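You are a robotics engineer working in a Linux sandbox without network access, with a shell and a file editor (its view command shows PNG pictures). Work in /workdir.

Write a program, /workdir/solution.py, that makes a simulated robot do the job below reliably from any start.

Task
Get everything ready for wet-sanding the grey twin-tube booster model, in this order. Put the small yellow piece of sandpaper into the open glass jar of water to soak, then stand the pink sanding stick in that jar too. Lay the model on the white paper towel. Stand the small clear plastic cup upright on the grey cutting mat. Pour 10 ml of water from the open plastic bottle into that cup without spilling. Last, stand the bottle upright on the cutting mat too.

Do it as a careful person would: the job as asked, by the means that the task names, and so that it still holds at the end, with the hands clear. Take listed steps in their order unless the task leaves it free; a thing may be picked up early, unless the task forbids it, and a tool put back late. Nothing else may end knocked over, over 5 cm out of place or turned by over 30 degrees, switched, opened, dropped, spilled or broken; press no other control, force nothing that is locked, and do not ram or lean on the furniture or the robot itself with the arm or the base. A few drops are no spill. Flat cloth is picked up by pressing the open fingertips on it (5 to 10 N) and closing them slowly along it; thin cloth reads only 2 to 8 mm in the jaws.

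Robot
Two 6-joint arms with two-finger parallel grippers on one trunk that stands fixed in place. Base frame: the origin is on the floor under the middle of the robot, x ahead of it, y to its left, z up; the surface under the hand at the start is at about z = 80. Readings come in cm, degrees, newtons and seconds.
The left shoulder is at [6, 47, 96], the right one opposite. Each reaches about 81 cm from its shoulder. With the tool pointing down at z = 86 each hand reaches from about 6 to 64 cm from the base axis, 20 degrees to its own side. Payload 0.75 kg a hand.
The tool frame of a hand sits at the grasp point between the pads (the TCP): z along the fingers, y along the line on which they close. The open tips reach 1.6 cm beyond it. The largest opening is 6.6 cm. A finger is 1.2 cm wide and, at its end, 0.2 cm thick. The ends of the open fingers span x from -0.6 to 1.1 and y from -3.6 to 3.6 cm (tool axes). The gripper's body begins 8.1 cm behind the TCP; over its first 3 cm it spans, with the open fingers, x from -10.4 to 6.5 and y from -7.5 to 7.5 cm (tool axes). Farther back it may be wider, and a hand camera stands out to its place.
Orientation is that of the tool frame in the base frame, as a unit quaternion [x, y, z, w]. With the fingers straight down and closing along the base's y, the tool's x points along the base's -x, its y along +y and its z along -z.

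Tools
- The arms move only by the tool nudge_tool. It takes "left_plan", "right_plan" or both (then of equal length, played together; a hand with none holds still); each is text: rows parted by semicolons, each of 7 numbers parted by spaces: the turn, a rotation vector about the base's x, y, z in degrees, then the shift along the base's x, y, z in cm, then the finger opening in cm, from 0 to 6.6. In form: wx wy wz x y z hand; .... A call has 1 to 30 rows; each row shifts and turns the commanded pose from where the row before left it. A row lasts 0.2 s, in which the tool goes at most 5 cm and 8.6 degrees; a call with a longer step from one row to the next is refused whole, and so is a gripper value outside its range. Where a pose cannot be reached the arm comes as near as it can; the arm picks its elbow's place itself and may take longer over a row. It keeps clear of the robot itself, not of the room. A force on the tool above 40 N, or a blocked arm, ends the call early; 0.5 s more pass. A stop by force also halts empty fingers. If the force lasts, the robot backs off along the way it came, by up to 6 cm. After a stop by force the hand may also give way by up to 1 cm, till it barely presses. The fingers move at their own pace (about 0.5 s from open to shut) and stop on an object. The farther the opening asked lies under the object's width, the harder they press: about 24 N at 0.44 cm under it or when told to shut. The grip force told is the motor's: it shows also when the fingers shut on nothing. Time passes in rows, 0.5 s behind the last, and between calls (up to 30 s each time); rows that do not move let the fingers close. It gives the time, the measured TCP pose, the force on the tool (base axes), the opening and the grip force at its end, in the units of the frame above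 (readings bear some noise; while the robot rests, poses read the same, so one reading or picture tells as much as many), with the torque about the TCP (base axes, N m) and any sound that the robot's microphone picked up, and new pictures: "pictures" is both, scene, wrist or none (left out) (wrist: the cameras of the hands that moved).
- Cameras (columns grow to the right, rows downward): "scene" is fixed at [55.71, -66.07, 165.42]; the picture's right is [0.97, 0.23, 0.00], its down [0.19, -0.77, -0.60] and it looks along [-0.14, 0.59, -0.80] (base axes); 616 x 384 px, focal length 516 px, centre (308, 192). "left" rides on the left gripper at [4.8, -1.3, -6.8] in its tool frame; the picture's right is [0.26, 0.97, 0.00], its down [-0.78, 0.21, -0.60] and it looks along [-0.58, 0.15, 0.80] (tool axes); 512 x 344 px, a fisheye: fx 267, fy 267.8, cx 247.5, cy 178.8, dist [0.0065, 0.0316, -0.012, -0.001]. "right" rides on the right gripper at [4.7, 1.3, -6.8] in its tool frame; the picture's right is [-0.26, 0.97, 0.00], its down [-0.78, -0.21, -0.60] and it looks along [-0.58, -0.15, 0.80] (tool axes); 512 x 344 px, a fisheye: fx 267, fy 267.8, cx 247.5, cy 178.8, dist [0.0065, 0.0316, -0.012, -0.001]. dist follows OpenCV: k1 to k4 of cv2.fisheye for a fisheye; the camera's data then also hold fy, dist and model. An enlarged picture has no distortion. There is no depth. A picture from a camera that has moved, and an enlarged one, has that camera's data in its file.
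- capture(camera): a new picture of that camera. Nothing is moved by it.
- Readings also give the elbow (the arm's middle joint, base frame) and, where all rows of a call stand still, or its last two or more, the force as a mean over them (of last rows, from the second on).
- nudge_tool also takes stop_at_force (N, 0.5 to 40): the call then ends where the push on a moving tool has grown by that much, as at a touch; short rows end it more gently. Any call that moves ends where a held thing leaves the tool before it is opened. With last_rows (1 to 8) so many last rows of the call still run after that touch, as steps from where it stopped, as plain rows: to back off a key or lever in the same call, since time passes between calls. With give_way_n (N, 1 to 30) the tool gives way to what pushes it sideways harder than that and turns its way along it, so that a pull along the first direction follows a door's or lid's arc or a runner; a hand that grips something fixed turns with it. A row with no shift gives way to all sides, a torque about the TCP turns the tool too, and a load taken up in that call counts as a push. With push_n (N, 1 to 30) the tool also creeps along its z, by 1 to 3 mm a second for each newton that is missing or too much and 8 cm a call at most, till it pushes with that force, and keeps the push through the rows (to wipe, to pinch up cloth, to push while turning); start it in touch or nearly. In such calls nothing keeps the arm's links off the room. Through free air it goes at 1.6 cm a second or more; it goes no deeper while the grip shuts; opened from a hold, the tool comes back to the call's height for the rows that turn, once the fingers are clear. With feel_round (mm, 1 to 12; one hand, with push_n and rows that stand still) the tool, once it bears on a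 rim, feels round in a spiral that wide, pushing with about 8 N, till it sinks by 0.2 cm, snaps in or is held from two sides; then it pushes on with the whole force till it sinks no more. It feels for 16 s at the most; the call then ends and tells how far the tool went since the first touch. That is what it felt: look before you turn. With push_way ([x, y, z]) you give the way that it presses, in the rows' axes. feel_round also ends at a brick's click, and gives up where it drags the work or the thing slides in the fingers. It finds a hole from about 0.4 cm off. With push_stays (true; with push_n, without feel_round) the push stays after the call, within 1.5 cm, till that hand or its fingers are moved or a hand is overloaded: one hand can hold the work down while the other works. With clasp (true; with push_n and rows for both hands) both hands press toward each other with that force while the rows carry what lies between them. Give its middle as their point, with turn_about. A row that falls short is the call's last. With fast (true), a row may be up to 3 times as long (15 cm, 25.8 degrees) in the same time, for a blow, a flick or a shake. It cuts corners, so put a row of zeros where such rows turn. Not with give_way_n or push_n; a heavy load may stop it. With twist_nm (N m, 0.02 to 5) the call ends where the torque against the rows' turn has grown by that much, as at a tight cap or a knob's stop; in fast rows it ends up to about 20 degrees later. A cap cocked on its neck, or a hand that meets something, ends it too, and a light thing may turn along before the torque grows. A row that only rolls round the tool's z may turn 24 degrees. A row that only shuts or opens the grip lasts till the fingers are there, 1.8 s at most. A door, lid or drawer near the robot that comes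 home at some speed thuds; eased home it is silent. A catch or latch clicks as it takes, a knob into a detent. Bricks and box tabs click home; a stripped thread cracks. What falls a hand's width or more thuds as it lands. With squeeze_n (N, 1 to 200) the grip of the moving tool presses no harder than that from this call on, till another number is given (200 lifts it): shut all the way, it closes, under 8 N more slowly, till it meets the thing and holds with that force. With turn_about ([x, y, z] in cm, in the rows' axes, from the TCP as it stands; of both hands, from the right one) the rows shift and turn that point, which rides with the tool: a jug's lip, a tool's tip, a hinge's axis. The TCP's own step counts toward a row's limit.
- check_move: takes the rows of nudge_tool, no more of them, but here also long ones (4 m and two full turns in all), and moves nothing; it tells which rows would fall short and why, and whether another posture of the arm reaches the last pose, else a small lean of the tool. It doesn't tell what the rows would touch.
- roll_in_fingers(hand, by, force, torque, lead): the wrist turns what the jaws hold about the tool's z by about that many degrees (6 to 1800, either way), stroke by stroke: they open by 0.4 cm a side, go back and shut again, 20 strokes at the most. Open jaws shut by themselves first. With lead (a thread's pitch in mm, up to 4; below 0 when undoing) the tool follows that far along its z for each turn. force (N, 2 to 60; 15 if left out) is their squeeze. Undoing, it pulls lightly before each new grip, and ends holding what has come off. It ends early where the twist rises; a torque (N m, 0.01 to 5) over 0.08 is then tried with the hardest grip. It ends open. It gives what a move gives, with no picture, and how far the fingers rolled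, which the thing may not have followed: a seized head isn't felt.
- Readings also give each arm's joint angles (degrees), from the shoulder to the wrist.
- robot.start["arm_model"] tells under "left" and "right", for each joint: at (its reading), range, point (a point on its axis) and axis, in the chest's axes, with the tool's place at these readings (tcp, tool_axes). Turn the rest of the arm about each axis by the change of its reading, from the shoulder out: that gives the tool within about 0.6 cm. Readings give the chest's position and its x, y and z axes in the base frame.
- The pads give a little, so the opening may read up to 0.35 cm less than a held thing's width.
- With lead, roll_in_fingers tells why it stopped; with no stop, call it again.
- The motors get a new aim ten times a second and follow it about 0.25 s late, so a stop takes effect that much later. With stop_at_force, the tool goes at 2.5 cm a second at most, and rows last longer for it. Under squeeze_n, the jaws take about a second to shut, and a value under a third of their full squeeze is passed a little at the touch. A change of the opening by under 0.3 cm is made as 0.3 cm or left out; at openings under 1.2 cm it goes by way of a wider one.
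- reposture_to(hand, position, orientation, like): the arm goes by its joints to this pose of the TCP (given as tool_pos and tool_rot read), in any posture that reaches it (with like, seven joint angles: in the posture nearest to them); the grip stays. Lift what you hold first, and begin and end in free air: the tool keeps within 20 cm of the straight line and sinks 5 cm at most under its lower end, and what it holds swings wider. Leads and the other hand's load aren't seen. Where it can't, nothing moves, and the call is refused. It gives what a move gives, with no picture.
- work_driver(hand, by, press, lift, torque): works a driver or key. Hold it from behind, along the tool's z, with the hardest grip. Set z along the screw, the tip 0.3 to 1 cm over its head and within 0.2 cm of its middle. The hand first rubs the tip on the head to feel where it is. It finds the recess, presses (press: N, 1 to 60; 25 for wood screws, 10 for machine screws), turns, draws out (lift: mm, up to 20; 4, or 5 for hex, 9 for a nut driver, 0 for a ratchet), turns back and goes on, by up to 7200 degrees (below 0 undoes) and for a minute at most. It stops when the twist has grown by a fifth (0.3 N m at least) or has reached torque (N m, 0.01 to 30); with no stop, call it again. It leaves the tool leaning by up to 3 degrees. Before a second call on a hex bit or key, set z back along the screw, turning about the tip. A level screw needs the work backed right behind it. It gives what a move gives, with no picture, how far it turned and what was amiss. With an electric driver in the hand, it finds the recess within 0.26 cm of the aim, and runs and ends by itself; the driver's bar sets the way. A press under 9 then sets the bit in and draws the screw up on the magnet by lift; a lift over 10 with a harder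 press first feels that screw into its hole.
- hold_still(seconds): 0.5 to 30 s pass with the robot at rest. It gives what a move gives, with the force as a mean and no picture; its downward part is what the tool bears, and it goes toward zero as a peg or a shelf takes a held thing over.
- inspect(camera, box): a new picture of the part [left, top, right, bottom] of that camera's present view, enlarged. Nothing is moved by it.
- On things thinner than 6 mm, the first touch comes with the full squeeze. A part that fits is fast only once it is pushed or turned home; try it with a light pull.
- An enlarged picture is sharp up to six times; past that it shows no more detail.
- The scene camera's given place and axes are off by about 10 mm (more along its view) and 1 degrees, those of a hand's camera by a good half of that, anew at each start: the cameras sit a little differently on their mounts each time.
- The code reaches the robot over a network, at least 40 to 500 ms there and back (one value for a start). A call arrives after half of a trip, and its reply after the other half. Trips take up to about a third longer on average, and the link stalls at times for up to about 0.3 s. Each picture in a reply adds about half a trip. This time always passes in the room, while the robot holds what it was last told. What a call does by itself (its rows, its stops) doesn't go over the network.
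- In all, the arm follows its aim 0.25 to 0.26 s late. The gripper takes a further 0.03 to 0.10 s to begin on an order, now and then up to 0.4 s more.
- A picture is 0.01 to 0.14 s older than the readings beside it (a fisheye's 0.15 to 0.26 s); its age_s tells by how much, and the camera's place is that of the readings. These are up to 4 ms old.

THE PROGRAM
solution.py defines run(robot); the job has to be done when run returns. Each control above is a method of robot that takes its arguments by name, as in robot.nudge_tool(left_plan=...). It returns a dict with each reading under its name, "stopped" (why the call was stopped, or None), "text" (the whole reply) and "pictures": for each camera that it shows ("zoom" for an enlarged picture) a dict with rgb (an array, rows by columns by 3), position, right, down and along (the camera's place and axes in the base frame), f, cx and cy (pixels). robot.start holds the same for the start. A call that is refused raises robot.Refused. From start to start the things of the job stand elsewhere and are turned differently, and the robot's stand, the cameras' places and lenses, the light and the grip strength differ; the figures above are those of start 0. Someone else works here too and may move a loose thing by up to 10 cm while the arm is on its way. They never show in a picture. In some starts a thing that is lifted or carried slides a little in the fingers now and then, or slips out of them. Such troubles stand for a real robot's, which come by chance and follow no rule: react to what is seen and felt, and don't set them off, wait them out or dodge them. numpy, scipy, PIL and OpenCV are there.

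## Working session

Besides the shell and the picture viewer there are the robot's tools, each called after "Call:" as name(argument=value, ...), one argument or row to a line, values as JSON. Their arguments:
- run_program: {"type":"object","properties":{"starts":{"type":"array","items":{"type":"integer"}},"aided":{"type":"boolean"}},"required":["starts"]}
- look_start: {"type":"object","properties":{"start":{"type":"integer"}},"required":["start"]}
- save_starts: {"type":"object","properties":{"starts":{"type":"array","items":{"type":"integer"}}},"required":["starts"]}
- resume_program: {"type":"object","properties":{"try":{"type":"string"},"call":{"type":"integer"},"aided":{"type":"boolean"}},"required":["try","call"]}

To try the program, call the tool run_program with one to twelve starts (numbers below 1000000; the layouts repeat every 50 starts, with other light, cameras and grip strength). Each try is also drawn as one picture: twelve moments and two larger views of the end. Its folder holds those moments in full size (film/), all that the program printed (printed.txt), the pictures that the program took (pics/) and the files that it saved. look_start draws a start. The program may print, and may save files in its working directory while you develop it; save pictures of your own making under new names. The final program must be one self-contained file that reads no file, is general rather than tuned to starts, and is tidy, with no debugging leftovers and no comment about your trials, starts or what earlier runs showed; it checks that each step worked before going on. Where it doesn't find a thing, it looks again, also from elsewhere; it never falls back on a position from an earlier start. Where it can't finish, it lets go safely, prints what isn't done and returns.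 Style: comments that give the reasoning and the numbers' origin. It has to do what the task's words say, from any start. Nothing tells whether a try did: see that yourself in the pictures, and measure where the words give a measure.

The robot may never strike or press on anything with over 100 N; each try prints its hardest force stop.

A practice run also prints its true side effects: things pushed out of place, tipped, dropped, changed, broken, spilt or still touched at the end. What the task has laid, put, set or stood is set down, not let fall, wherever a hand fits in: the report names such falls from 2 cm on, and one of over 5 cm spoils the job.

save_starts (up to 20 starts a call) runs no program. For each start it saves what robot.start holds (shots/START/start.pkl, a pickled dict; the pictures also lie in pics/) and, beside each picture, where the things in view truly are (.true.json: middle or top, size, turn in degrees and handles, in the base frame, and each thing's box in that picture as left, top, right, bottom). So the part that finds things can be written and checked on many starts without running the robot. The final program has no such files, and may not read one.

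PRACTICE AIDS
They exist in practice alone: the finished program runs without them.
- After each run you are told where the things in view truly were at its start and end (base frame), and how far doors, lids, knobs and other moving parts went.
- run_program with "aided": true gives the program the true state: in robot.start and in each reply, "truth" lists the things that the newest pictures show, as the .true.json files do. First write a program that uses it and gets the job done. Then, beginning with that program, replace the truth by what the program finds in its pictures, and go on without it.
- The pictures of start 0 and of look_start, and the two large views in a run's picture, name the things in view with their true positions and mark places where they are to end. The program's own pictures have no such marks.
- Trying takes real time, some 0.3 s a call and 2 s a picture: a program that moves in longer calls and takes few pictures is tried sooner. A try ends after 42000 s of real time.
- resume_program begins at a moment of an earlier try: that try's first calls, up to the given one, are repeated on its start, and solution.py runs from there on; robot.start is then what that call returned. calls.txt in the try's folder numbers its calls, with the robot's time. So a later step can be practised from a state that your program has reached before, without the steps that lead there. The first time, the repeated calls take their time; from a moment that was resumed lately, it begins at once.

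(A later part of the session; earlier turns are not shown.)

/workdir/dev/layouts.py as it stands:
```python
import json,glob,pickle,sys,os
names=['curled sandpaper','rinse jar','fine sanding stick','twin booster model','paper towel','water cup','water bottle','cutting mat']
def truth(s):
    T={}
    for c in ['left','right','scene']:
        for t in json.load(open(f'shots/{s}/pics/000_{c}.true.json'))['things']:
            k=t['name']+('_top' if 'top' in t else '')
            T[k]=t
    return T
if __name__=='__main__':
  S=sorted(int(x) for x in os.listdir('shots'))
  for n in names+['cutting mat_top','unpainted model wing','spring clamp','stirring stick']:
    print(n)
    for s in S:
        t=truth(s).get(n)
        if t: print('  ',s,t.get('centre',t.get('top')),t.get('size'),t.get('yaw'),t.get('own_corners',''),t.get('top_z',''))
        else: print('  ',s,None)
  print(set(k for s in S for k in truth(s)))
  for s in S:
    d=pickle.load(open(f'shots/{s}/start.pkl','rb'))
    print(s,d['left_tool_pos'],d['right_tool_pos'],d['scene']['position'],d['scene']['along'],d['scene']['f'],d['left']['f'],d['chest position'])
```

```bash
cd /workdir; cat src/j_job.py; cat dev/harness.py; cat solution.py; cat dev/build.py
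```

```text
# ---------------------------------------------------------------- the job

NEAR = 5.5  # from this far before a grasp the fingertips are still clear of even the bottle
LIFT = 4.0  # things are carried low, in case they slip
TRIES = 4


class Job:
    def __init__(self, robot):
        self.bench = Bench(robot)
        self.things = self.bench.things
        self.lookout, self.planner = Lookout(self.bench), Planner(self.bench)
        self.grasps = self.origin = None  # of the thing that was last picked up
        self.poured = 0.0

    def changed(self, planned):
        """Whether anything has turned out to be elsewhere than a plan took it to be."""
        return any(self.things[name].strayed(thing) > 1.5 for name, thing in planned.items())

    # -- picking up

    def approach(self, arm, kind, hold, trusting):
        """Bring the hand near its grasp in stages, looking again at each. False if a new plan is needed."""
        planned = dict(self.things)
        for back, height in ((LOOK_BACK, HIGH - 3), (LOOK_BACK, 0), (NEAR, 0)):
            pose = self.bench.raised(arm, (self.things[kind.name].pose @ hold).backed(back), height)
            if back == NEAR:
                arm.line(pose, 0.6)
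            else:
                self.bench.travel(arm, pose, height)
            arm.rest()
            seen = self.lookout.glance(self.things[kind.name].middle, kind, arm)
            lost = not (seen or trusting or height)
            if lost or self.changed(planned):
                arm.line(arm.pose.backed(LOOK_BACK - back), 0.6)
                if lost:
                    self.lookout.find(kind)
                return False
        return True

    def close_on(self, arm, thing, hold):
        pose = thing.pose @ hold
        arm.line(pose.backed(2.5), 0.4)
        arm.settle(pose.backed(2.5))
        arm.line(pose, 0.3, free=False)
        note("at", name=thing.name, miss=arm.pose.p - pose.p, thing=thing)
        if thing.name != PAPER.name:
            arm.grip(0, 6, squeeze_n=self.grasps.squeeze)
            return
        # Flat stuff comes up if the fingertips press on it while they close slowly.
        for opening in (2.6, 2.3, 2.0, 1.6, 1.2, 0):
            try:
                arm.grip(opening, 2, push_n=5, push_way=[0, 0, -1])
            except Trouble:
                pass  # as the paper folds the grip slackens, which the robot takes for a loss; the width will tell

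    def holds(self, arm):
        return self.grasps.width[0] < arm.width < self.grasps.width[1]

    def take(self, kind, grasps, goal, relay=True):
        """Pick a thing up so that it can be brought to goal(arm, hold, posture); the arm is returned."""
        trusting = False
        for _ in range(2 * TRIES):
            thing = self.things[kind.name]
            _, arm, hold = self.planner.choose(thing, grasps, goal)
            if arm is None and relay and kind.profile:
                aside, relay = self.planner.relay_goal(thing, grasps, goal), False
                self.set_down(self.take(kind, grasps, aside, False), aside)
                continue
            if arm is None:
                raise Trouble(f"no hand can get at the {kind.name}")
            self.bench.park(self.bench.other(arm))
            arm.opening = grasps.opening
            if self.approach(arm, kind, hold, trusting):
                break
            trusting = self.things[kind.name].strayed(thing) < 1.5
        else:
            raise Trouble(f"the {kind.name} does not stay where it is seen")
        self.grasps, self.origin = grasps, self.things[kind.name]
        self.close_on(arm, self.origin, hold)
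        arm.held = (FOLDED_PAPER if kind is PAPER else kind).at(arm.pose.inverse() @ self.origin.pose)
        del self.things[kind.name]
        note("width", name=kind.name, width=arm.width, side=arm.side)
        if self.holds(arm):
            arm.line((self.origin.pose @ hold).shifted(LIFT * UP), 0.4, free=kind is not PAPER)
            if kind is PAPER:
                arm.reposture(arm.q)  # the pressing has shifted the commanded pose by an unknown amount
        self.check_hold(arm)
        return arm

    def check_hold(self, arm):
        arm.rest()
        note("width", name=arm.held.name, width=arm.width, side=arm.side)
        if not self.holds(arm):
            raise Trouble(f"the {arm.held.name} is not in the fingers, which read {arm.width:.2f} cm")
        if arm.held.name in (STICK.name, BOTTLE.name):
            self.lookout.gauge(arm)

    # -- putting down

    def carry(self, arm, goal, before, target=None):
        """Bring the held thing to before(its pose at the goal), till a look there changes nothing.

        Its pose at the goal is returned. That goes with the target, if there is one.
        """
        for _ in range(TRIES):
            planned, held = dict(self.things), arm.held
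            pose, worth = goal(arm, arm.hold, arm.q)
            if worth < IMPOSSIBLE:
                raise Trouble(f"the {held.name} cannot be brought to its place as it is held")
            self.bench.travel(arm, before(pose) @ arm.hold, lowest=0, upright=target is not JAR, pace=0.7)
            self.check_hold(arm)
            seen = self.lookout.glance(self.things[target.name].middle if target else pose.p, target, arm)
            if target and not seen:
                raise Trouble(f"the {target.name} is not to be seen where it was")
            if not self.changed(planned) and arm.held.strayed(held) < 1.5:
                return self.things[target.name].pose @ planned[target.name].pose.inverse() @ pose if target else pose
        raise Trouble(f"the place for the {arm.held.name} keeps changing")

    def let_go(self, arm, opening):
        thing, arm.held = arm.load, None
        arm.grip(opening, 4)
        self.things[thing.name] = thing
        arm.line(arm.pose.backed(7), 0.5, free=False)

    def set_down(self, arm, goal, target=None):
        pose = self.carry(arm, goal, lambda pose: pose.shifted(LIFT * UP), target)
        arm.line(pose.shifted(UP) @ arm.hold, 0.4)
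        arm.settle(pose.shifted(UP) @ arm.hold)
        arm.line(pose.shifted(-0.1 * UP) @ arm.hold, 0.2, free=False)
        name = arm.held.name
        note("down", name=name, miss=arm.load.pose.p - pose.p)
        self.let_go(arm, self.grasps.opening)
        self.things[name] = self.things[name].at(pose)

    def put_in_jar(self, arm, goal, opening):
        def over_mouth(pose):
            points = arm.held.at(pose).points
            lowest = points[points[:, 2] < points[:, 2].min() + 0.6].mean(0)
            return pose.shifted(self.things[JAR.name].pose.p + (JAR.height + 1.8) * UP - lowest)

        pose = self.carry(arm, goal, over_mouth, JAR)
        arm.settle(over_mouth(pose) @ arm.hold)
        arm.line(pose @ arm.hold, 0.3, free=False)
        self.let_go(arm, opening)

    def recover(self):
        """Leave both hands empty and parked. What one still holds goes back to where it was taken from."""
        for arm in sorted(self.bench.arms, key=lambda arm: arm.held is not None):
            if arm.held:
                arm.rest()
                if self.holds(arm):
                    self.set_down(arm, lambda *_: (self.origin.pose, 1))
                else:
                    below = arm.load.pose.p
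                    self.let_go(arm, self.grasps.opening)
                    self.things[self.origin.name] = self.origin.at(Pose(at_height(below, TABLE), self.origin.pose.R))
            self.bench.park(arm)

    # -- the steps, each followed by its check

    def soak_paper(self):
        arm = self.take(PAPER, paper_grasps(), self.planner.paper_goal)
        self.planner.vacant.append(self.origin.pose.p)
        self.put_in_jar(arm, self.planner.paper_goal, 1.2)

    def paper_soaks(self):
        spots = self.lookout.paper_in_jar()
        if spots is not None:
            self.planner.paper_spots = spots
            del self.things[PAPER.name]
        return spots is not None

    def stand_stick(self):
        arm = self.take(STICK, stick_grasps(), self.planner.stick_goal)
        self.planner.vacant.append(self.origin.pose.p)
        self.put_in_jar(arm, self.planner.stick_goal, self.grasps.opening)

    def stick_stands(self):
        stick = self.lookout.stick_in_jar()
        if stick:
            self.things[STICK.name] = stick
        return stick is not None

    def lay_model(self):
        self.set_down(self.take(MODEL, model_grasps(), self.planner.model_goal), self.planner.model_goal, TOWEL)

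    def model_lies(self):
        self.lookout.confirm(MODEL)
        on_towel = self.things[TOWEL.name].pose.inverse().place(self.things[MODEL.name].points)
        return (np.abs(on_towel[:, :2]) < np.array(TOWEL.size[:2]) / 2 + 0.5).all()

    def stand_cup(self):
        goal = self.planner.cup_goal()
        arm = self.take(CUP, cup_grasps(), goal)
        self.planner.vacant.append(self.origin.pose.p)
        self.set_down(arm, goal)

    def on_mat(self, kind):
        self.lookout.confirm(kind)
        on_mat = self.bench.mat.inverse().place(self.things[kind.name].points)
        return (np.abs(on_mat[:, :2]) < MAT_HALF + 0.3).all()

    def pour_and_stand_bottle(self):
        pours = DOSE - self.poured > 1
        arm = self.take(BOTTLE, bottle_grasps(), self.planner.pour_and_stand if pours else self.planner.bottle_goal)
        if pours:
            self.pour(arm)
        self.set_down(arm, self.planner.bottle_goal)

    def pour(self, arm):
        for _ in range(TRIES):
            if arm.hold.p[2] > LABEL_TOP:
                raise Trouble("the bottle has slid too far down in the fingers")
            planned, held = dict(self.things), arm.held
            pour = Pour(self.lookout, self.planner, arm)
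            pour.take_places()
            self.check_hold(arm)
            if not self.lookout.glance(self.things[CUP.name].middle, CUP, pour.watcher):
                raise Trouble("the cup is not to be seen where it was")
            if not self.changed(planned) and arm.held.strayed(held) < 1.5:
                break
        else:
            raise Trouble("the place for pouring keeps changing")
        try:
            pour.run(DOSE - self.poured)
        finally:
            self.poured += pour.poured
        print(f"poured {self.poured:.1f} ml")
        self.bench.park(pour.watcher)

    def attempt(self, kind, step, done):
        """Do a step till its check holds, tidying up and looking for the thing anew after each mishap."""
        for _ in range(TRIES):
            try:
                step()
            except Trouble as trouble:
                print(f"trying again, as {trouble}")
                self.recover()
            if done():
                return
            self.lookout.find(kind)
        raise Trouble(f"{TRIES} tries with the {kind.name} failed")


def run(robot):
    left = ["sandpaper into the jar", "sanding stick into the jar", "model onto the towel", "cup onto the mat",
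            "10 ml into the cup, bottle onto the mat"]
    job = None
    try:
        job = Job(robot)
        job.bench.calibrate()
        job.lookout.survey([BOTTLE, JAR, CUP, MODEL, STICK, PAPER, TOWEL])
        for step in ((PAPER, job.soak_paper, job.paper_soaks), (STICK, job.stand_stick, job.stick_stands),
                     (MODEL, job.lay_model, job.model_lies), (CUP, job.stand_cup, lambda: job.on_mat(CUP)),
                     (BOTTLE, job.pour_and_stand_bottle, lambda: job.on_mat(BOTTLE) and DOSE - job.poured < 1)):
            job.attempt(*step)
            print("done:", left.pop(0))
        job.bench.park_both()
    except (Trouble, robot.Refused) as trouble:
        print(f"giving up, as {trouble}\nnot done: " + "; ".join(left))
        if job:
            job.recover()
"""dev only: runs core.run with notes, truth logging and saved states"""
import core, pickle, time, glob, os, traceback, numpy as np, cv2
from core import *
np.set_printoptions(precision=2,suppress=True,linewidth=200)
class Spy:
    def __init__(s,robot,n=0):
        s._r=robot; s.start=robot.start; s.Refused=robot.Refused; s.n=n; s.T={}; s.pics={}; s.f=open('notes.pkl','wb'); s.t=0; s.log=open('log.txt','w'); s.seen(robot.start); s.t0=time.time()
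    def seen(s,r):
        for t in (r.get('truth') or []):
            if 'centre' in t: s.T[t['name']]=t
        s.t=r.get('time',s.t)
        for k,p in (r.get('pictures') or {}).items(): s.pics[key(p['rgb'])]='%03d_%s'%(s.n,k)
    def __getattr__(s,name):
        fn=getattr(s._r,name)
        def call(**kw):
            s.n+=1; t=time.time(); r=fn(**kw); s.seen(r)
            side=[k[:-5] for k in kw if k.endswith('_plan')]; x=''
            if side: k=side[0]; x='%s rows %d pos %s F %s w %.2f'%(k,kw[k+'_plan'].count(';')+1,r[k+'_tool_pos'],r[k+'_force'],r[k+'_gripper_width'])
            extra=[l for l in r.get('text','').split('\n') if 'sound' in l or 'heard' in l]
            print(s.n,'%.1f real %.0f +%.1f'%(s.t,time.time()-s.t0,time.time()-t),name,kw.get('camera',''),x,r.get('stopped') or '',extra or '',file=s.log,flush=True)
            return r
        return call
    def note(s,tag,**kw):
        if 'views' in kw: kw['views']=[replace(v,rgb=s.pics.get(key(v.rgb),v.rgb)) for v in kw['views']]
        pickle.dump(dict(kw,tag=tag,call=s.n,t=s.t,truth=dict(s.T)),s.f); s.f.flush()
        print('    #',tag,' '.join(f'{k}={short(v)}' for k,v in kw.items() if k not in('views','spots')),file=s.log,flush=True)
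def key(rgb): return np.asarray(rgb[::37,::41]).astype(np.uint8).tobytes()
def short(v):
    if isinstance(v,Thing): return str(v.pose.p)+('%.0f'%azimuth(v.pose.R[:,0]) if v.turning else '')
    if isinstance(v,tuple): return '/'.join(short(x) for x in v)
    if isinstance(v,(float,np.floating)): return '%.2f'%v
    return str(v)
def owners(job): return [job.bench,*job.bench.arms]
def save(job,robot):
    for o in owners(job): o.robot=None
    pickle.dump(job,open('state_%03d.pkl'%robot.n,'wb'))
    for o in owners(job): o.robot=robot
def restore(path,robot):
    job=pickle.load(open(path,'rb'))
    for o in owners(job): o.robot=robot
    for n,t in job.things.items():
        for k in KINDS:
            if k.name==n and k.size==t.size: job.things[n]=k.at(t.pose)
    return job
KINDS=(PAPER,FOLDED_PAPER,STICK,TOWEL,MODEL,JAR,CUP,BOTTLE)
def spy(robot,n=0):
    robot=Spy(robot,n); core.note=robot.note
    def p(*a): print(*a); print('  >>',*a,file=robot.log,flush=True)
    core.print=p
    if not hasattr(Job,'_attempt'): Job._attempt=Job.attempt
    def attempt(job,kind,*a):
        save(job,robot); robot.note('step',name=kind.name,mat=job.bench.mat.p); Job._attempt(job,kind,*a)
    Job.attempt=attempt
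    return robot
def dry():
    """everything but the water: tilts only to 45 degrees"""
    def run(self,amount):
        held=self.arm.held
        view,seen,sure=self.cup_view(); self.things[CUP.name]=seen; c=cup_content(view,seen); core.note('level',content=c[0],clear=c[1])
        self.tilt_to(45,.6); self.look_at_neck(); self.tilt_to(0,.8); self.arm.held=held; self.poured=amount
    Pour.run=run
import sys; sys.path.insert(0,'/workdir/dev')
import core, harness
def run(robot):
    harness.dry(); core.run(harness.spy(robot))
import glob
src=''.join(open(f).read() for f in sorted(glob.glob('/workdir/src/[a-z]_*.py')))
open('/workdir/dev/core.py','w').write(src.rstrip()+'\n')
```

```bash
cd /workdir; ls runs | tail -20; ls runs/021_0 | head -30; tail -30 runs/021_29/log.txt | cut -c1-220; cat runs/021_29/printed.txt | cut -c1-250 | tail -40
```

```text
016_start3
017_start3
018_start3
019_start3
020_start0
020_start11
020_start29
020_start3
021_start0
021_start1
021_start10
021_start11
021_start17
021_start2
021_start27
021_start29
021_start4
021_start5
021_start6
021_start8ls: cannot access 'runs/021_0': No such file or directory
tail: cannot open 'runs/021_29/log.txt' for reading: No such file or directory
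cat: runs/021_29/printed.txt: No such file or directory
```

```bash
cd /workdir; grep -n ">>\|# step" runs/021_0/log.txt | cut -c1-220; tail -22 runs/021_0/log.txt | cut -c1-200; cat dev/off.py | head -60; cat dev/nv.py
```

```text
"""offline bench from the saved truth (no robot)"""
from aid import *
import json
class Fake:
    """perfect tracking of the commanded pose"""
    class Refused(Exception): pass
    def __init__(s,st):
        s.start=st; s.arms={k:Arm(s,k) for k in ('left','right')}; s.cmd={k:a.tool(a.read_q) for k,a in s.arms.items()}; s.w=dict(left=6.6,right=6.6); s.t=0; s.trace=[]
    def reply(s):
        r=dict(time=s.t,stopped=None,pictures={})
        for k,a in s.arms.items():
            j=np.zeros(7); j[JOINTS]=a.solve(s.cmd[k])*a.signs; assert np.isfinite(j).all(),'aim out of reach'
            r.update({k+'_joint angles':j,k+'_tool_pos':s.cmd[k].p,k+'_tool_rot':Rotation.from_matrix(s.cmd[k].R).as_quat(),k+'_gripper_width':s.w[k],k+'_force':[0,0,0]})
        return r
    def nudge_tool(s,**kw):
        for k in s.arms:
            for row in (kw[k+'_plan'].split(';') if k+'_plan' in kw else []):
                v=np.array(row.split(),float); P=s.cmd[k]; s.cmd[k]=Pose(P.p+v[3:6],turn(v[:3])@P.R); s.w[k]=v[6]; s.t+=.2; s.trace.append((k,s.cmd[k]))
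        s.t+=.7; return s.reply()
    def reposture_to(s,hand,position,orientation,like):
        s.cmd[hand]=Pose(np.array(position),Rotation.from_quat(orientation).as_matrix()); s.t+=2; return s.reply()
    def hold_still(s,seconds): s.t+=seconds; return s.reply()
_st=None
def truth(s):
    T={}
    for c in ['left','right','scene']:
        for t in json.load(open(f'/workdir/shots/{s}/pics/000_{c}.true.json'))['things']:
            if 'centre' in t: T[t['name']]=t
    return T
def offline(s):
    global _st
    if _st is None:
        with open('/workdir/runs/009_start3/log.pkl','rb') as f: _st=pickle.load(f)[3]
    r=Fake(_st); T=truth(s)
    b=Bench.__new__(Bench); b.robot=r; b.left,b.right=b.arms=Arm(r,'left'),Arm(r,'right')
    c=np.array(T['twin booster model']['centre'])+[6.9,-4.6,0]; b.mat=flat_pose(c[0],c[1],80.2)
    I=flat_pose(0,0,0); b.things={k.name:true_thing(I,T[n]) for n,k in NAMES.items() if n in T and k is not TOWEL}
    b.towel=TOWEL.at(flat_pose(c[0]-26.2,c[1]-22.1,80,93.5))
    for a in b.arms: a.leads=lambda q:np.zeros((2,6)); a.reposture(b.parked(a))
    return b
"""show noted views with the fitted outlines: nv.py RUN_START 'python filter on n' cols width"""
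from harness import *; from plot import grid
import sys
def read(run):
    d=glob.glob('/workdir/runs/'+run.replace('_','_start'))[0]; out=[]
    with open(d+'/notes.pkl','rb') as f:
        while True:
            try: n=pickle.load(f)
            except EOFError: return out
            n['dir']=d; out.append(n)
import functools
@functools.lru_cache(None)
def files(d):
    calls=[int(l.split()[0]) for l in open(d+'/log.txt') if ' inspect ' in l and l[0].isdigit()]
    return dict(zip(['%03d_zoom'%c for c in calls],sorted(glob.glob(d+'/pics/*_zoom.png'))[-len(calls):]))
def views(n):
    return [replace(v,rgb=cv2.imread(files(n['dir'])[v.rgb])[...,::-1].astype(np.float32)) if isinstance(v.rgb,str) else v for v in n.get('views',[])]
def bgr(v): return np.ascontiguousarray(np.clip(v.rgb,0,255).astype(np.uint8)[...,::-1])
def draw(im,v,pts,col=(0,0,255),r=1.2):
    for u in v.pixel(np.asarray(pts).reshape(-1,3)):
        if abs(u).max()<5000: cv2.circle(im,(int(round(u[0]*8)),int(round(u[1]*8))),int(r*8),col,-1,cv2.LINE_AA,3)
    return im
def fresh(t):
    return [k for k in KINDS if k.name==t.name and k.size==t.size][0].at(t.pose)
def outline(t): return t.pose.place(np.vstack([e.points for e in fresh(t).outline]))
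def tile(im,text,W):
    h,w=im.shape[:2]; s=min(W/w,W*.75/h); im=cv2.resize(im,None,fx=s,fy=s,interpolation=cv2.INTER_AREA); o=np.zeros((int(W*.75)+1,W+1,3),np.uint8); o[:im.shape[0],:im.shape[1]]=im
    cv2.putText(o,text,(4,14),0,.45,(0,0,255),1); return o
def picture(n,v,W,marks=True):
    im=bgr(v)
    for k,c in (('stayed',(0,200,0)),('moved',(0,0,255))):
        if k in n and marks: draw(im,v,outline(n[k][0]),c)
    if 'spots' in n and marks: draw(im,v,n['spots'],(255,0,0),.7)
    return tile(im,'%s %d %s %s'%(n['dir'].split('start')[1],n['call'],n['tag'],n.get('name','')[-6:]),W)
if __name__=='__main__':
    cols,W=int(sys.argv[3]),int(sys.argv[4]); ims=[]
    for run in sys.argv[1].split(','):
        for n in read(run):
            if eval(sys.argv[2],dict(tag=n['tag'],name=n.get('name',''),call=n['call'],n=n)): ims+=[picture(n,v,W,len(sys.argv)<6) for v in views(n)]
    print(len(ims)); cv2.imwrite('/workdir/dev/m.png',grid(ims[:24],cols))grep: runs/021_0/log.txt: No such file or directory
tail: cannot open 'runs/021_0/log.txt' for reading: No such file or directory
```

```bash
cd /workdir; ls runs/021_start29 | head -30; grep -n ">>\|# step" runs/021_start29/log.txt | cut -c1-220; tail -45 runs/021_start29/log.txt | cut -c1-200; cat runs/021_start29/printed.txt | cut -c1-250 | tail -40
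```

```text
calls.txt
film
film.png
log.txt
notes.pkl
pics
printed.txt
solution.py
state_042.pkl
state_086.pkl
state_127.pkl
state_320.pkl
31:  >> calibrated on 5 + 6 pictures, to 0.24 px
51:    # step name=sandpaper mat=[ 71.87 -19.56  80.2 ]
117:  >> done: sandpaper into the jar
118:    # step name=sanding stick mat=[ 71.87 -19.56  80.2 ]
182:  >> done: sanding stick into the jar
183:    # step name=model mat=[ 71.87 -19.56  80.2 ]
236:  >> trying again, as the paper towel is not to be seen where it was
456:  >> done: model onto the towel
457:    # step name=cup mat=[ 71.87 -19.56  80.2 ]
496:  >> trying again, as the cup is not in the fingers, which read 0.03 cm
551:  >> trying again, as the cup is not in the fingers, which read 0.00 cm
620:  >> trying again, as the right arm was stopped: stopped in row 3 (right hand): the held thing left the tool; the commanded pose is now the measured one
700:  >> trying again, as the right arm cannot go straight on from here
709:  >> giving up, as the right arm cannot go straight on from here
459 724.7 real 1329 +1.7 inspect right   
    # own name=cup thing=[42.67 -5.44 80.  ] stayed=[42.62 -5.44 80.  ]/0.98
460 727.4 real 1332 +2.4 nudge_tool  right rows 5 pos [43.26, -2.06, 89.97] F [-11.5, -16.9, 1.0] w 6.40  
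461 728.6 real 1333 +1.2 nudge_tool  right rows 3 pos [41.61, -4.92, 86.96] F [13.7, 19.8, -4.1] w 6.40  
462 729.4 real 1334 +0.9 nudge_tool  right rows 1 pos [42.53, -4.68, 89.25] F [-10.2, -16.0, 0.2] w 6.40  
463 730.4 real 1335 +1.1 nudge_tool  right rows 2 pos [41.62, -5.18, 86.04] F [1.8, 2.1, 4.3] w 6.40  
464 731.2 real 1336 +1.2 nudge_tool  right rows 1 pos [41.54, -5.17, 85.77] F [3.1, 3.3, 5.3] w 6.40  
465 732.1 real 1337 +1.3 nudge_tool  right rows 1 pos [42.28, -4.79, 88.36] F [-9.0, -15.0, 0.3] w 6.40  
466 733.1 real 1338 +1.1 nudge_tool  right rows 2 pos [40.75, -4.53, 86.12] F [12.5, 19.0, -3.2] w 6.40  
467 734.7 real 1340 +1.5 nudge_tool  right rows 5 pos [42.17, -5.47, 83.46] F [-7.4, -9.3, 3.6] w 6.40  
    # at name=cup miss=[-0.29 -0.3  -0.17] thing=[42.62 -5.44 80.  ]
468 738.3 real 1344 +3.8 nudge_tool  right rows 6 pos [42.45, -5.45, 83.49] F [-4.3, -5.0, 4.2] w 4.05  
    # width name=cup width=4.05 side=right
469 740.2 real 1346 +2.5 nudge_tool  right rows 6 pos [42.37, -4.13, 90.05] F [1.3, -0.1, -8.7] w 4.05  
470 741.0 real 1347 +1.0 nudge_tool  right rows 1 pos [42.38, -4.09, 90.11] F [1.6, 0.8, -8.8] w 4.05  
    # width name=cup width=4.05 side=right
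471 744.2 real 1353 +5.4 nudge_tool  right rows 13 pos [58.71, -9.4, 89.41] F [-24.1, -18.2, -2.4] w 4.05  
472 745.0 real 1354 +1.6 nudge_tool  right rows 1 pos [58.72, -9.39, 89.41] F [-24.5, -18.4, -2.2] w 4.05  
    # width name=cup width=4.05 side=right
473 745.0 real 1355 +0.9 inspect scene   
474 745.0 real 1356 +1.3 inspect right   
    # track name=bottle thing=[41.5  18.85 80.  ] stayed=[41.5  18.85 80.  ]/0.00 moved=[29.5   6.85 80.  ]/0.00
    # track name=jar thing=[ 45.6 -23.3  80. ] stayed=[ 45.6  -23.29  80.  ]/0.37 moved=[ 45.6  -23.29  80.  ]/0.37
475 746.6 real 1359 +2.4 nudge_tool  right rows 10 pos [59.27, -9.18, 91.45] F [-7.5, -5.7, 1.0] w 4.05  
476 747.4 real 1361 +2.2 nudge_tool  right rows 8 pos [59.27, -9.24, 91.87] F [-8.9, -6.6, 2.0] w 4.05  
477 748.2 real 1362 +1.1 nudge_tool  right rows 8 pos [59.33, -9.34, 91.91] F [-1.9, -3.2, 0.7] w 4.05  
  >> trying again, as the right arm cannot go straight on from here
478 749.1 real 1363 +1.1 nudge_tool  right rows 1 pos [59.33, -9.34, 91.91] F [-2.3, -2.8, 1.2] w 4.05  
479 749.9 real 1364 +1.1 nudge_tool  right rows 23 pos [59.29, -9.37, 91.86] F [1.3, 1.1, -1.2] w 4.05  
480 750.7 real 1366 +1.1 nudge_tool  right rows 1 pos [59.25, -9.37, 91.83] F [1.0, 0.0, 0.6] w 4.05  
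    # width name=cup width=4.05 side=right
481 750.7 real 1366 +0.8 inspect scene   
482 750.7 real 1367 +1.0 inspect right   
    # track name=bottle thing=[41.5  18.85 80.  ] stayed=[41.5  18.85 80.  ]/0.00 moved=[29.5   6.85 80.  ]/0.00
    # track name=jar thing=[ 45.6 -23.3  80. ] stayed=[ 45.68 -23.29  80.  ]/0.34 moved=[ 45.68 -23.29  80.  ]/0.34
  >> giving up, as the right arm cannot go straight on from here
not done: cup onto the mat; 10 ml into the cup, bottle onto the mat
483 752.1 real 1369 +1.4 nudge_tool  right rows 1 pos [59.24, -9.37, 91.8] F [2.0, 1.3, -0.4] w 4.05  
484 752.9 real 1370 +1.4 nudge_tool  right rows 26 pos [59.22, -9.37, 91.77] F [0.5, 0.0, -0.4] w 4.05  
485 753.7 real 1372 +1.4 nudge_tool  right rows 1 pos [59.22, -9.37, 91.75] F [0.8, 0.2, -1.4] w 4.05  
    # width name=cup width=4.05 side=right
486 753.7 real 1372 +0.6 inspect scene   
487 753.7 real 1374 +1.4 inspect right   
    # track name=bottle thing=[41.5  18.85 80.  ] stayed=[41.5  18.85 80.  ]/0.00 moved=[29.5   6.85 80.  ]/0.00
    # track name=jar thing=[ 45.6 -23.3  80. ] stayed=[ 45.68 -23.37  80.  ]/0.35 moved=[ 45.68 -23.37  80.  ]/0.35
    job.attempt(*step)
    ~~~~~~~~~~~^^^^^^^
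  File "/workdir/dev/harness.py", line 52, in attempt
    save(job,robot); robot.note('step',name=kind.name,mat=job.bench.mat.p); Job._attempt(job,kind,*a)
                                                                            ~~~~~~~~~~~~^^^^^^^^^^^^^
  File "/workdir/dev/core.py", line 1919, in attempt
    self.recover()
    ~~~~~~~~~~~~^^
  File "/workdir/dev/core.py", line 1833, in recover
    self.set_down(arm, lambda *_: (self.origin.pose, 1))
    ~~~~~~~~~~~~~^^^^^^^^^^^^^^^^^^^^^^^^^^^^^^^^^^^^^^^
  File "/workdir/dev/core.py", line 1808, in set_down
    arm.line(pose.shifted(UP) @ arm.hold, 0.4)
    ~~~~~~~~^^^^^^^^^^^^^^^^^^^^^^^^^^^^^^^^^^
  File "/workdir/dev/core.py", line 574, in line
    raise Trouble(f"the {self.side} arm cannot go straight on from here")
core.Trouble: the right arm cannot go straight on from here

During handling of the above exception, another exception occurred:

Traceback (most recent call last):
  File "solution.py", line 4, in run
    harness.dry(); core.run(harness.spy(robot))
                   ~~~~~~~~^^^^^^^^^^^^^^^^^^^^
  File "/workdir/dev/core.py", line 1943, in run
    job.recover()
    ~~~~~~~~~~~^^
  File "/workdir/dev/core.py", line 1833, in recover
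    self.set_down(arm, lambda *_: (self.origin.pose, 1))
    ~~~~~~~~~~~~~^^^^^^^^^^^^^^^^^^^^^^^^^^^^^^^^^^^^^^^
  File "/workdir/dev/core.py", line 1808, in set_down
    arm.line(pose.shifted(UP) @ arm.hold, 0.4)
    ~~~~~~~~^^^^^^^^^^^^^^^^^^^^^^^^^^^^^^^^^^
  File "/workdir/dev/core.py", line 574, in line
    raise Trouble(f"the {self.side} arm cannot go straight on from here")
core.Trouble: the right arm cannot go straight on from here
```

```bash
cd /workdir; ls runs/021_start0; grep -n ">>\|# step" runs/021_start0/log.txt | cut -c1-220; tail -12 runs/021_start0/log.txt | cut -c1-200; python3 dev/layouts.py 2>/dev/null | head -5; cat dev/t3.py
```

```text
calls.txt
film
film.png
log.txt
notes.pkl
pics
printed.txt
solution.py
state_051.pkl
state_096.pkl
state_140.pkl
state_178.pkl
31:  >> calibrated on 5 + 6 pictures, to 0.25 px
62:    # step name=sandpaper mat=[ 67.25 -14.72  80.14]
129:  >> done: sandpaper into the jar
130:    # step name=sanding stick mat=[ 67.25 -14.72  80.14]
197:  >> done: sanding stick into the jar
198:    # step name=model mat=[ 67.25 -14.72  80.14]
261:  >> done: model onto the towel
262:    # step name=cup mat=[ 67.25 -14.72  80.14]
263:  >> trying again, as no hand can get at the cup
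275:  >> trying again, as no hand can get at the cup
288:  >> trying again, as no hand can get at the cup
301:  >> trying again, as no hand can get at the cup
314:  >> giving up, as 4 tries with the cup failed
    # track name=jar thing=[34.77 -9.61 80.  ] stayed=[34.77 -9.61 80.  ]/0.00 moved=[ 22.77 -21.61  80.  ]/0.00
    # track name=cup thing=[73.93 15.13 80.  ] stayed=[73.94 15.06 80.  ]/0.51 moved=[73.92 15.04 80.  ]/0.52
205 428.0 real 835 +5.4 nudge_tool  left rows 17 pos [48.59, 20.34, 117.22] F [-12.0, 8.2, -9.3] w 6.60  
206 432.3 real 840 +5.4 nudge_tool  left rows 17 pos [70.75, 14.8, 100.29] F [4.6, -3.4, 6.2] w 6.60  
207 433.3 real 841 +1.0 nudge_tool  left rows 1 pos [70.78, 14.83, 100.2] F [2.9, -2.6, 4.9] w 6.60  
208 433.3 real 843 +2.1 inspect left   
209 433.3 real 844 +1.4 inspect scene   
    # survey name=cup moved=[74.   15.11 80.  ]/0.68
  >> giving up, as 4 tries with the cup failed
not done: cup onto the mat; 10 ml into the cup, bottle onto the mat
210 438.7 real 851 +5.3 nudge_tool  left rows 17 pos [49.19, 20.02, 117.57] F [14.9, -11.2, 7.0] w 6.60  
211 442.9 real 854 +3.8 nudge_tool  left rows 17 pos [17.83, 33.03, 116.45] F [6.3, -3.6, 9.1] w 6.60  
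curled sandpaper
   0 [33.5, -16.5, 80.2] None None [[33.5, -13.6, 80.0], [30.8, -17.6, 80.0], [33.6, -19.4, 80.0], [36.2, -15.4, 80.0]] 80.5
   1 [33.5, -21.5, 80.2] None None [[33.5, -18.6, 80.0], [30.8, -22.6, 80.0], [33.6, -24.4, 80.0], [36.2, -20.4, 80.0]] 80.5
   2 [33.5, -16.5, 80.2] None None [[33.5, -13.6, 80.0], [30.8, -17.6, 80.0], [33.6, -19.4, 80.0], [36.2, -15.4, 80.0]] 80.5
   3 [33.5, -16.5, 80.2] None None [[33.5, -13.6, 80.0], [30.8, -17.6, 80.0], [33.6, -19.4, 80.0], [36.2, -15.4, 80.0]] 80.5
from off import *
import time,sys
lean=lambda P:int(np.degrees(np.arccos(-P.R[2,2])).round())
def pick(P,kind,gr,goal,tag=''):
    b=P.bench; t=b.things[kind.name]; t0=time.process_time()
    w0,a,h=P.choose(t,gr,goal)
    if a is None:
        if kind.profile and not tag: return pick(P,kind,gr,P.relay_goal(t,gr,goal),'RELAY ')+pick(P,kind,gr,goal,' ')
        raise Trouble(kind.name)
    g=t.pose@h; q=a.solve(g)
    c=b.comfort(a,[(g[None].backed(k),gr.opening,None,[t.name,BENCH]) for k in (0,3,6,10)])[0]
    G,w=goal(a,h,q); x=''
    if kind is BOTTLE and 'R' not in tag:
        (tw,tt),w2=P.pour_goal(a,h,q); x=f'pour {tw:.0f} {wrap(tt+azimuth(h.R[:,2])):.0f} w{w2:.1f}'
    if kind is not MODEL: P.vacant.append(t.pose.p)
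    if kind is PAPER: del b.things[kind.name]
    else: b.things[kind.name]=kind.at(G)
    return f'{tag}{kind.name[-5:]} {a.side[0]}{lean(g):2d} c{c:.1f} w{w:.1f} {(G.p-b.mat.p)[:2].round() if kind in (CUP,BOTTLE) else ""}{x} {time.process_time()-t0:.0f}s| '
for s in eval(sys.argv[1]):
    b=offline(s); P=Planner(b); b.things[TOWEL.name]=b.towel; o=''
    for k,gr,goal in ((PAPER,paper_grasps(),P.paper_goal),(STICK,stick_grasps(),P.stick_goal),(MODEL,model_grasps(),P.model_goal),(CUP,cup_grasps(),None),(BOTTLE,bottle_grasps(),P.pour_and_stand)):
        try: o+=pick(P,k,gr,goal or P.cup_goal())
        except (Trouble,KeyError) as e: o+='!!'+str(e)+' | '
    print(s,o,flush=True)
```

```bash
cd /workdir; grep -n "name=cup" runs/021_start0/log.txt | cut -c1-200 | head -20; sed -n 490,625p runs/021_start29/log.txt | grep -v "track name=\(bottle\|jar\)\|inspect" | cut -c1-190 | head -70
```

```text
46:    # survey name=cup moved=[73.91 15.13 80.  ]/0.51
51:    # closer name=cup moved=[74.04 15.11 80.  ]/0.69
262:    # step name=cup mat=[ 67.25 -14.72  80.14]
268:    # track name=cup thing=[74.04 15.11 80.  ] stayed=[74.11 15.04 80.  ]/0.51 moved=[73.97 15.09 80.  ]/0.51
274:    # survey name=cup moved=[73.95 15.16 80.  ]/0.68
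281:    # track name=cup thing=[73.95 15.16 80.  ] stayed=[73.95 15.1  80.  ]/0.52 moved=[73.94 15.07 80.  ]/0.52
287:    # survey name=cup moved=[74.01 15.15 80.  ]/0.68
294:    # track name=cup thing=[74.01 15.15 80.  ] stayed=[74.02 15.08 80.  ]/0.51 moved=[74.01 15.06 80.  ]/0.51
300:    # survey name=cup moved=[73.93 15.13 80.  ]/0.69
307:    # track name=cup thing=[73.93 15.13 80.  ] stayed=[73.94 15.06 80.  ]/0.51 moved=[73.92 15.04 80.  ]/0.52
313:    # survey name=cup moved=[74.   15.11 80.  ]/0.68
341 560.6 real 1064 +1.7 nudge_tool  right rows 5 pos [46.29, -4.11, 85.59] F [-2.9, -2.2, 4.3] w 6.59  
    # at name=cup miss=[ 2.21 -0.18  1.6 ] thing=[43.76 -4.34 80.  ]
342 566.4 real 1071 +6.7 nudge_tool  right rows 6 pos [46.35, -4.1, 85.54] F [-4.8, -8.4, 2.5] w 0.03  
    # width name=cup width=0.03 side=right
343 567.2 real 1072 +1.3 nudge_tool  right rows 1 pos [46.35, -4.1, 85.53] F [-4.6, -8.4, 2.7] w 0.03  
    # width name=cup width=0.03 side=right
  >> trying again, as the cup is not in the fingers, which read 0.03 cm
344 568.1 real 1073 +1.0 nudge_tool  right rows 1 pos [46.35, -4.1, 85.52] F [-5.5, -8.3, 2.8] w 0.03  
345 570.7 real 1076 +3.2 nudge_tool  right rows 4 pos [46.42, -4.13, 85.64] F [-0.1, 1.7, 1.7] w 6.37  
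346 572.8 real 1079 +2.5 nudge_tool  right rows 7 pos [41.57, -4.84, 89.7] F [11.2, 17.2, -4.5] w 6.37  
347 577.4 real 1084 +4.8 nudge_tool  right rows 19 pos [17.41, -32.4, 115.92] F [3.8, 7.4, 8.0] w 6.37  
    # track name=cup thing=[43.76 -4.34 80.  ] stayed=[43.69 -4.42 80.  ]/0.70 moved=[43.69 -4.42 80.  ]/0.70
349 583.5 real 1091 +5.6 nudge_tool  right rows 22 pos [44.91, -6.75, 102.22] F [2.0, 1.8, 6.5] w 6.37  
350 584.4 real 1092 +1.1 nudge_tool  right rows 1 pos [44.91, -6.74, 102.17] F [1.3, 1.2, 5.8] w 6.37  
    # survey name=cup moved=[43.69 -4.42 80.  ]/1.13
353 589.9 real 1101 +4.9 nudge_tool  right rows 16 pos [41.16, -4.24, 100.94] F [13.8, 20.9, 2.2] w 6.37  
354 593.7 real 1105 +4.1 nudge_tool  right rows 15 pos [38.06, -3.29, 100.96] F [3.0, 3.5, -4.3] w 6.37  
355 594.5 real 1106 +0.8 nudge_tool  right rows 1 pos [38.08, -3.32, 101.08] F [-1.1, -2.3, -6.7] w 6.37  
    # track name=cup thing=[43.69 -4.42 80.  ] stayed=[43.69 -4.34 80.  ]/1.02 moved=[43.69 -4.34 80.  ]/1.02
    # own name=cup thing=[43.69 -4.34 80.  ] stayed=[43.71 -4.3  80.  ]/0.82
359 597.2 real 1112 +1.4 nudge_tool  right rows 4 pos [40.77, -4.44, 93.48] F [0.3, 1.7, 5.7] w 6.37  
360 598.0 real 1113 +1.3 nudge_tool  right rows 1 pos [40.76, -4.49, 93.44] F [0.2, 2.1, 5.8] w 6.37  
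    # track name=cup thing=[43.71 -4.3  80.  ] stayed=[43.71 -4.37 80.  ]/1.08 moved=[43.71 -4.37 80.  ]/1.08
    # own name=cup thing=[43.71 -4.37 80.  ] stayed=[43.74 -4.33 80.  ]/0.82
364 600.7 real 1120 +1.5 nudge_tool  right rows 4 pos [41.51, -3.84, 89.03] F [-9.4, -15.7, 1.0] w 6.37  
365 601.5 real 1122 +1.3 nudge_tool  right rows 1 pos [41.53, -3.79, 89.03] F [-7.5, -10.8, 2.1] w 6.37  
    # track name=cup thing=[43.74 -4.33 80.  ] stayed=[43.74 -4.33 80.  ]/1.03 moved=[43.74 -4.33 80.  ]/1.03
    # own name=cup thing=[43.74 -4.33 80.  ] stayed=[43.78 -4.37 80.  ]/0.70
369 604.2 real 1129 +1.5 nudge_tool  right rows 4 pos [43.0, -3.81, 86.2] F [-10.2, -14.3, 2.5] w 6.37  
370 605.0 real 1130 +1.0 nudge_tool  right rows 1 pos [43.0, -3.81, 86.01] F [8.6, 13.8, -1.5] w 6.37  
371 605.8 real 1131 +0.9 nudge_tool  right rows 1 pos [42.65, -4.97, 85.78] F [2.8, 4.2, -5.5] w 6.37  
372 606.7 real 1132 +0.9 nudge_tool  right rows 1 pos [44.47, -4.63, 86.96] F [4.3, 8.2, -3.5] w 6.37  
373 607.7 real 1133 +1.6 nudge_tool  right rows 2 pos [42.6, -3.6, 86.06] F [6.1, 13.1, -3.6] w 6.37  
374 608.5 real 1134 +0.9 nudge_tool  right rows 1 pos [42.57, -4.62, 85.87] F [8.9, 15.6, -4.9] w 6.37  
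375 609.3 real 1135 +1.0 nudge_tool  right rows 1 pos [42.82, -4.14, 85.91] F [6.9, 12.5, -5.4] w 6.37  
376 610.8 real 1137 +2.0 nudge_tool  right rows 4 pos [45.66, -4.49, 84.79] F [-10.7, -14.3, 3.2] w 6.37  
    # at name=cup miss=[ 1.56 -0.53  0.81] thing=[43.78 -4.37 80.  ]
377 616.2 real 1162 +24.7 nudge_tool  right rows 6 pos [45.88, -4.37, 84.79] F [-4.7, -8.2, 2.7] w 0.00  
    # width name=cup width=0.00 side=right
378 617.0 real 1164 +1.7 nudge_tool  right rows 1 pos [45.88, -4.37, 84.79] F [-4.9, -7.7, 2.1] w 0.00  
    # width name=cup width=0.00 side=right
  >> trying again, as the cup is not in the fingers, which read 0.00 cm
379 617.8 real 1165 +1.1 nudge_tool  right rows 1 pos [45.89, -4.37, 84.78] F [-4.6, -7.2, 2.4] w 0.00  
380 619.6 real 1167 +2.1 nudge_tool  right rows 4 pos [45.89, -4.39, 84.77] F [-4.3, -8.4, 1.8] w 6.40  
381 621.7 real 1169 +2.2 nudge_tool  right rows 7 pos [41.58, -4.63, 90.02] F [10.4, 17.9, -5.2] w 6.40  
382 626.1 real 1173 +4.3 nudge_tool  right rows 19 pos [17.34, -32.19, 116.44] F [2.0, 6.9, 9.3] w 6.40  
    # track name=cup thing=[43.79 -4.37 80.  ] stayed=[42.82 -5.04 80.  ]/0.73 moved=[42.79 -5.02 80.  ]/0.72
384 632.3 real 1181 +5.9 nudge_tool  right rows 22 pos [44.07, -7.2, 102.0] F [2.3, 2.9, 6.7] w 6.40  
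385 633.1 real 1183 +1.6 nudge_tool  right rows 1 pos [44.08, -7.18, 101.96] F [2.3, 2.6, 6.3] w 6.40  
    # survey name=cup moved=[42.74 -4.97 80.  ]/1.11
388 638.5 real 1190 +4.1 nudge_tool  right rows 16 pos [42.2, -5.87, 102.75] F [9.7, 15.6, 1.8] w 6.40  
389 642.3 real 1193 +3.1 nudge_tool  right rows 15 pos [39.14, -4.82, 102.74] F [3.9, 5.6, -4.0] w 6.40  
390 643.1 real 1194 +0.9 nudge_tool  right rows 1 pos [39.14, -4.82, 102.77] F [2.9, 3.0, -5.4] w 6.40  
    # track name=cup thing=[42.74 -4.97 80.  ] stayed=[42.81 -5.04 80.  ]/0.73 moved=[42.81 -5.04 80.  ]/0.73
    # own name=cup thing=[42.81 -5.04 80.  ] stayed=[42.81 -5.04 80.  ]/0.00
392 645.1 real 1197 +1.8 nudge_tool  right rows 4 pos [38.89, -5.14, 92.6] F [-0.1, 1.5, 5.4] w 6.40  
393 645.9 real 1198 +0.8 nudge_tool  right rows 1 pos [38.86, -5.14, 92.48] F [-0.8, -0.7, 4.4] w 6.40  
    # track name=cup thing=[42.81 -5.04 80.  ] stayed=[42.81 -4.96 80.  ]/1.06 moved=[42.81 -4.96 80.  ]/1.06
    # own name=cup thing=[42.81 -4.96 80.  ] stayed=[42.93 -4.96 80.  ]/0.77
397 648.5 real 1204 +1.5 nudge_tool  right rows 4 pos [42.34, -5.52, 89.17] F [-6.5, -10.4, 3.4] w 6.40  
398 649.3 real 1204 +0.8 nudge_tool  right rows 1 pos [42.36, -5.49, 89.17] F [-7.7, -9.9, 3.1] w 6.40  
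    # track name=cup thing=[42.93 -4.96 80.  ] stayed=[42.86 -4.96 80.  ]/1.04 moved=[42.86 -4.96 80.  ]/1.04
    # own name=cup thing=[42.86 -4.96 80.  ] stayed=[42.86 -4.92 80.  ]/0.83
402 651.9 real 1210 +1.5 nudge_tool  right rows 4 pos [41.99, -4.75, 86.1] F [-9.1, -14.3, 2.1] w 6.40  
403 652.7 real 1211 +0.7 nudge_tool  right rows 1 pos [42.15, -4.55, 86.1] F [0.6, 2.2, -4.7] w 6.40  
404 653.5 real 1212 +0.9 nudge_tool  right rows 1 pos [41.56, -4.92, 85.95] F [2.8, 4.7, -4.9] w 6.40  
405 654.3 real 1213 +0.8 nudge_tool  right rows 1 pos [42.14, -4.73, 86.0] F [-0.2, 2.2, -3.6] w 6.40  
406 655.3 real 1214 +0.9 nudge_tool  right rows 2 pos [43.22, -4.63, 86.97] F [9.2, 15.7, -3.4] w 6.40  
407 656.3 real 1215 +0.9 nudge_tool  right rows 2 pos [41.94, -5.07, 85.99] F [-1.0, -3.4, -5.8] w 6.40  
408 657.2 real 1215 +0.9 nudge_tool  right rows 1 pos [43.11, -4.85, 86.95] F [-0.2, -2.4, -4.3] w 6.40  
```

```bash
cd /workdir/dev; python3 nv.py 021_0 "name=='cup' and tag in ('survey','closer') and call<60" 4 400
```

```text
10
```

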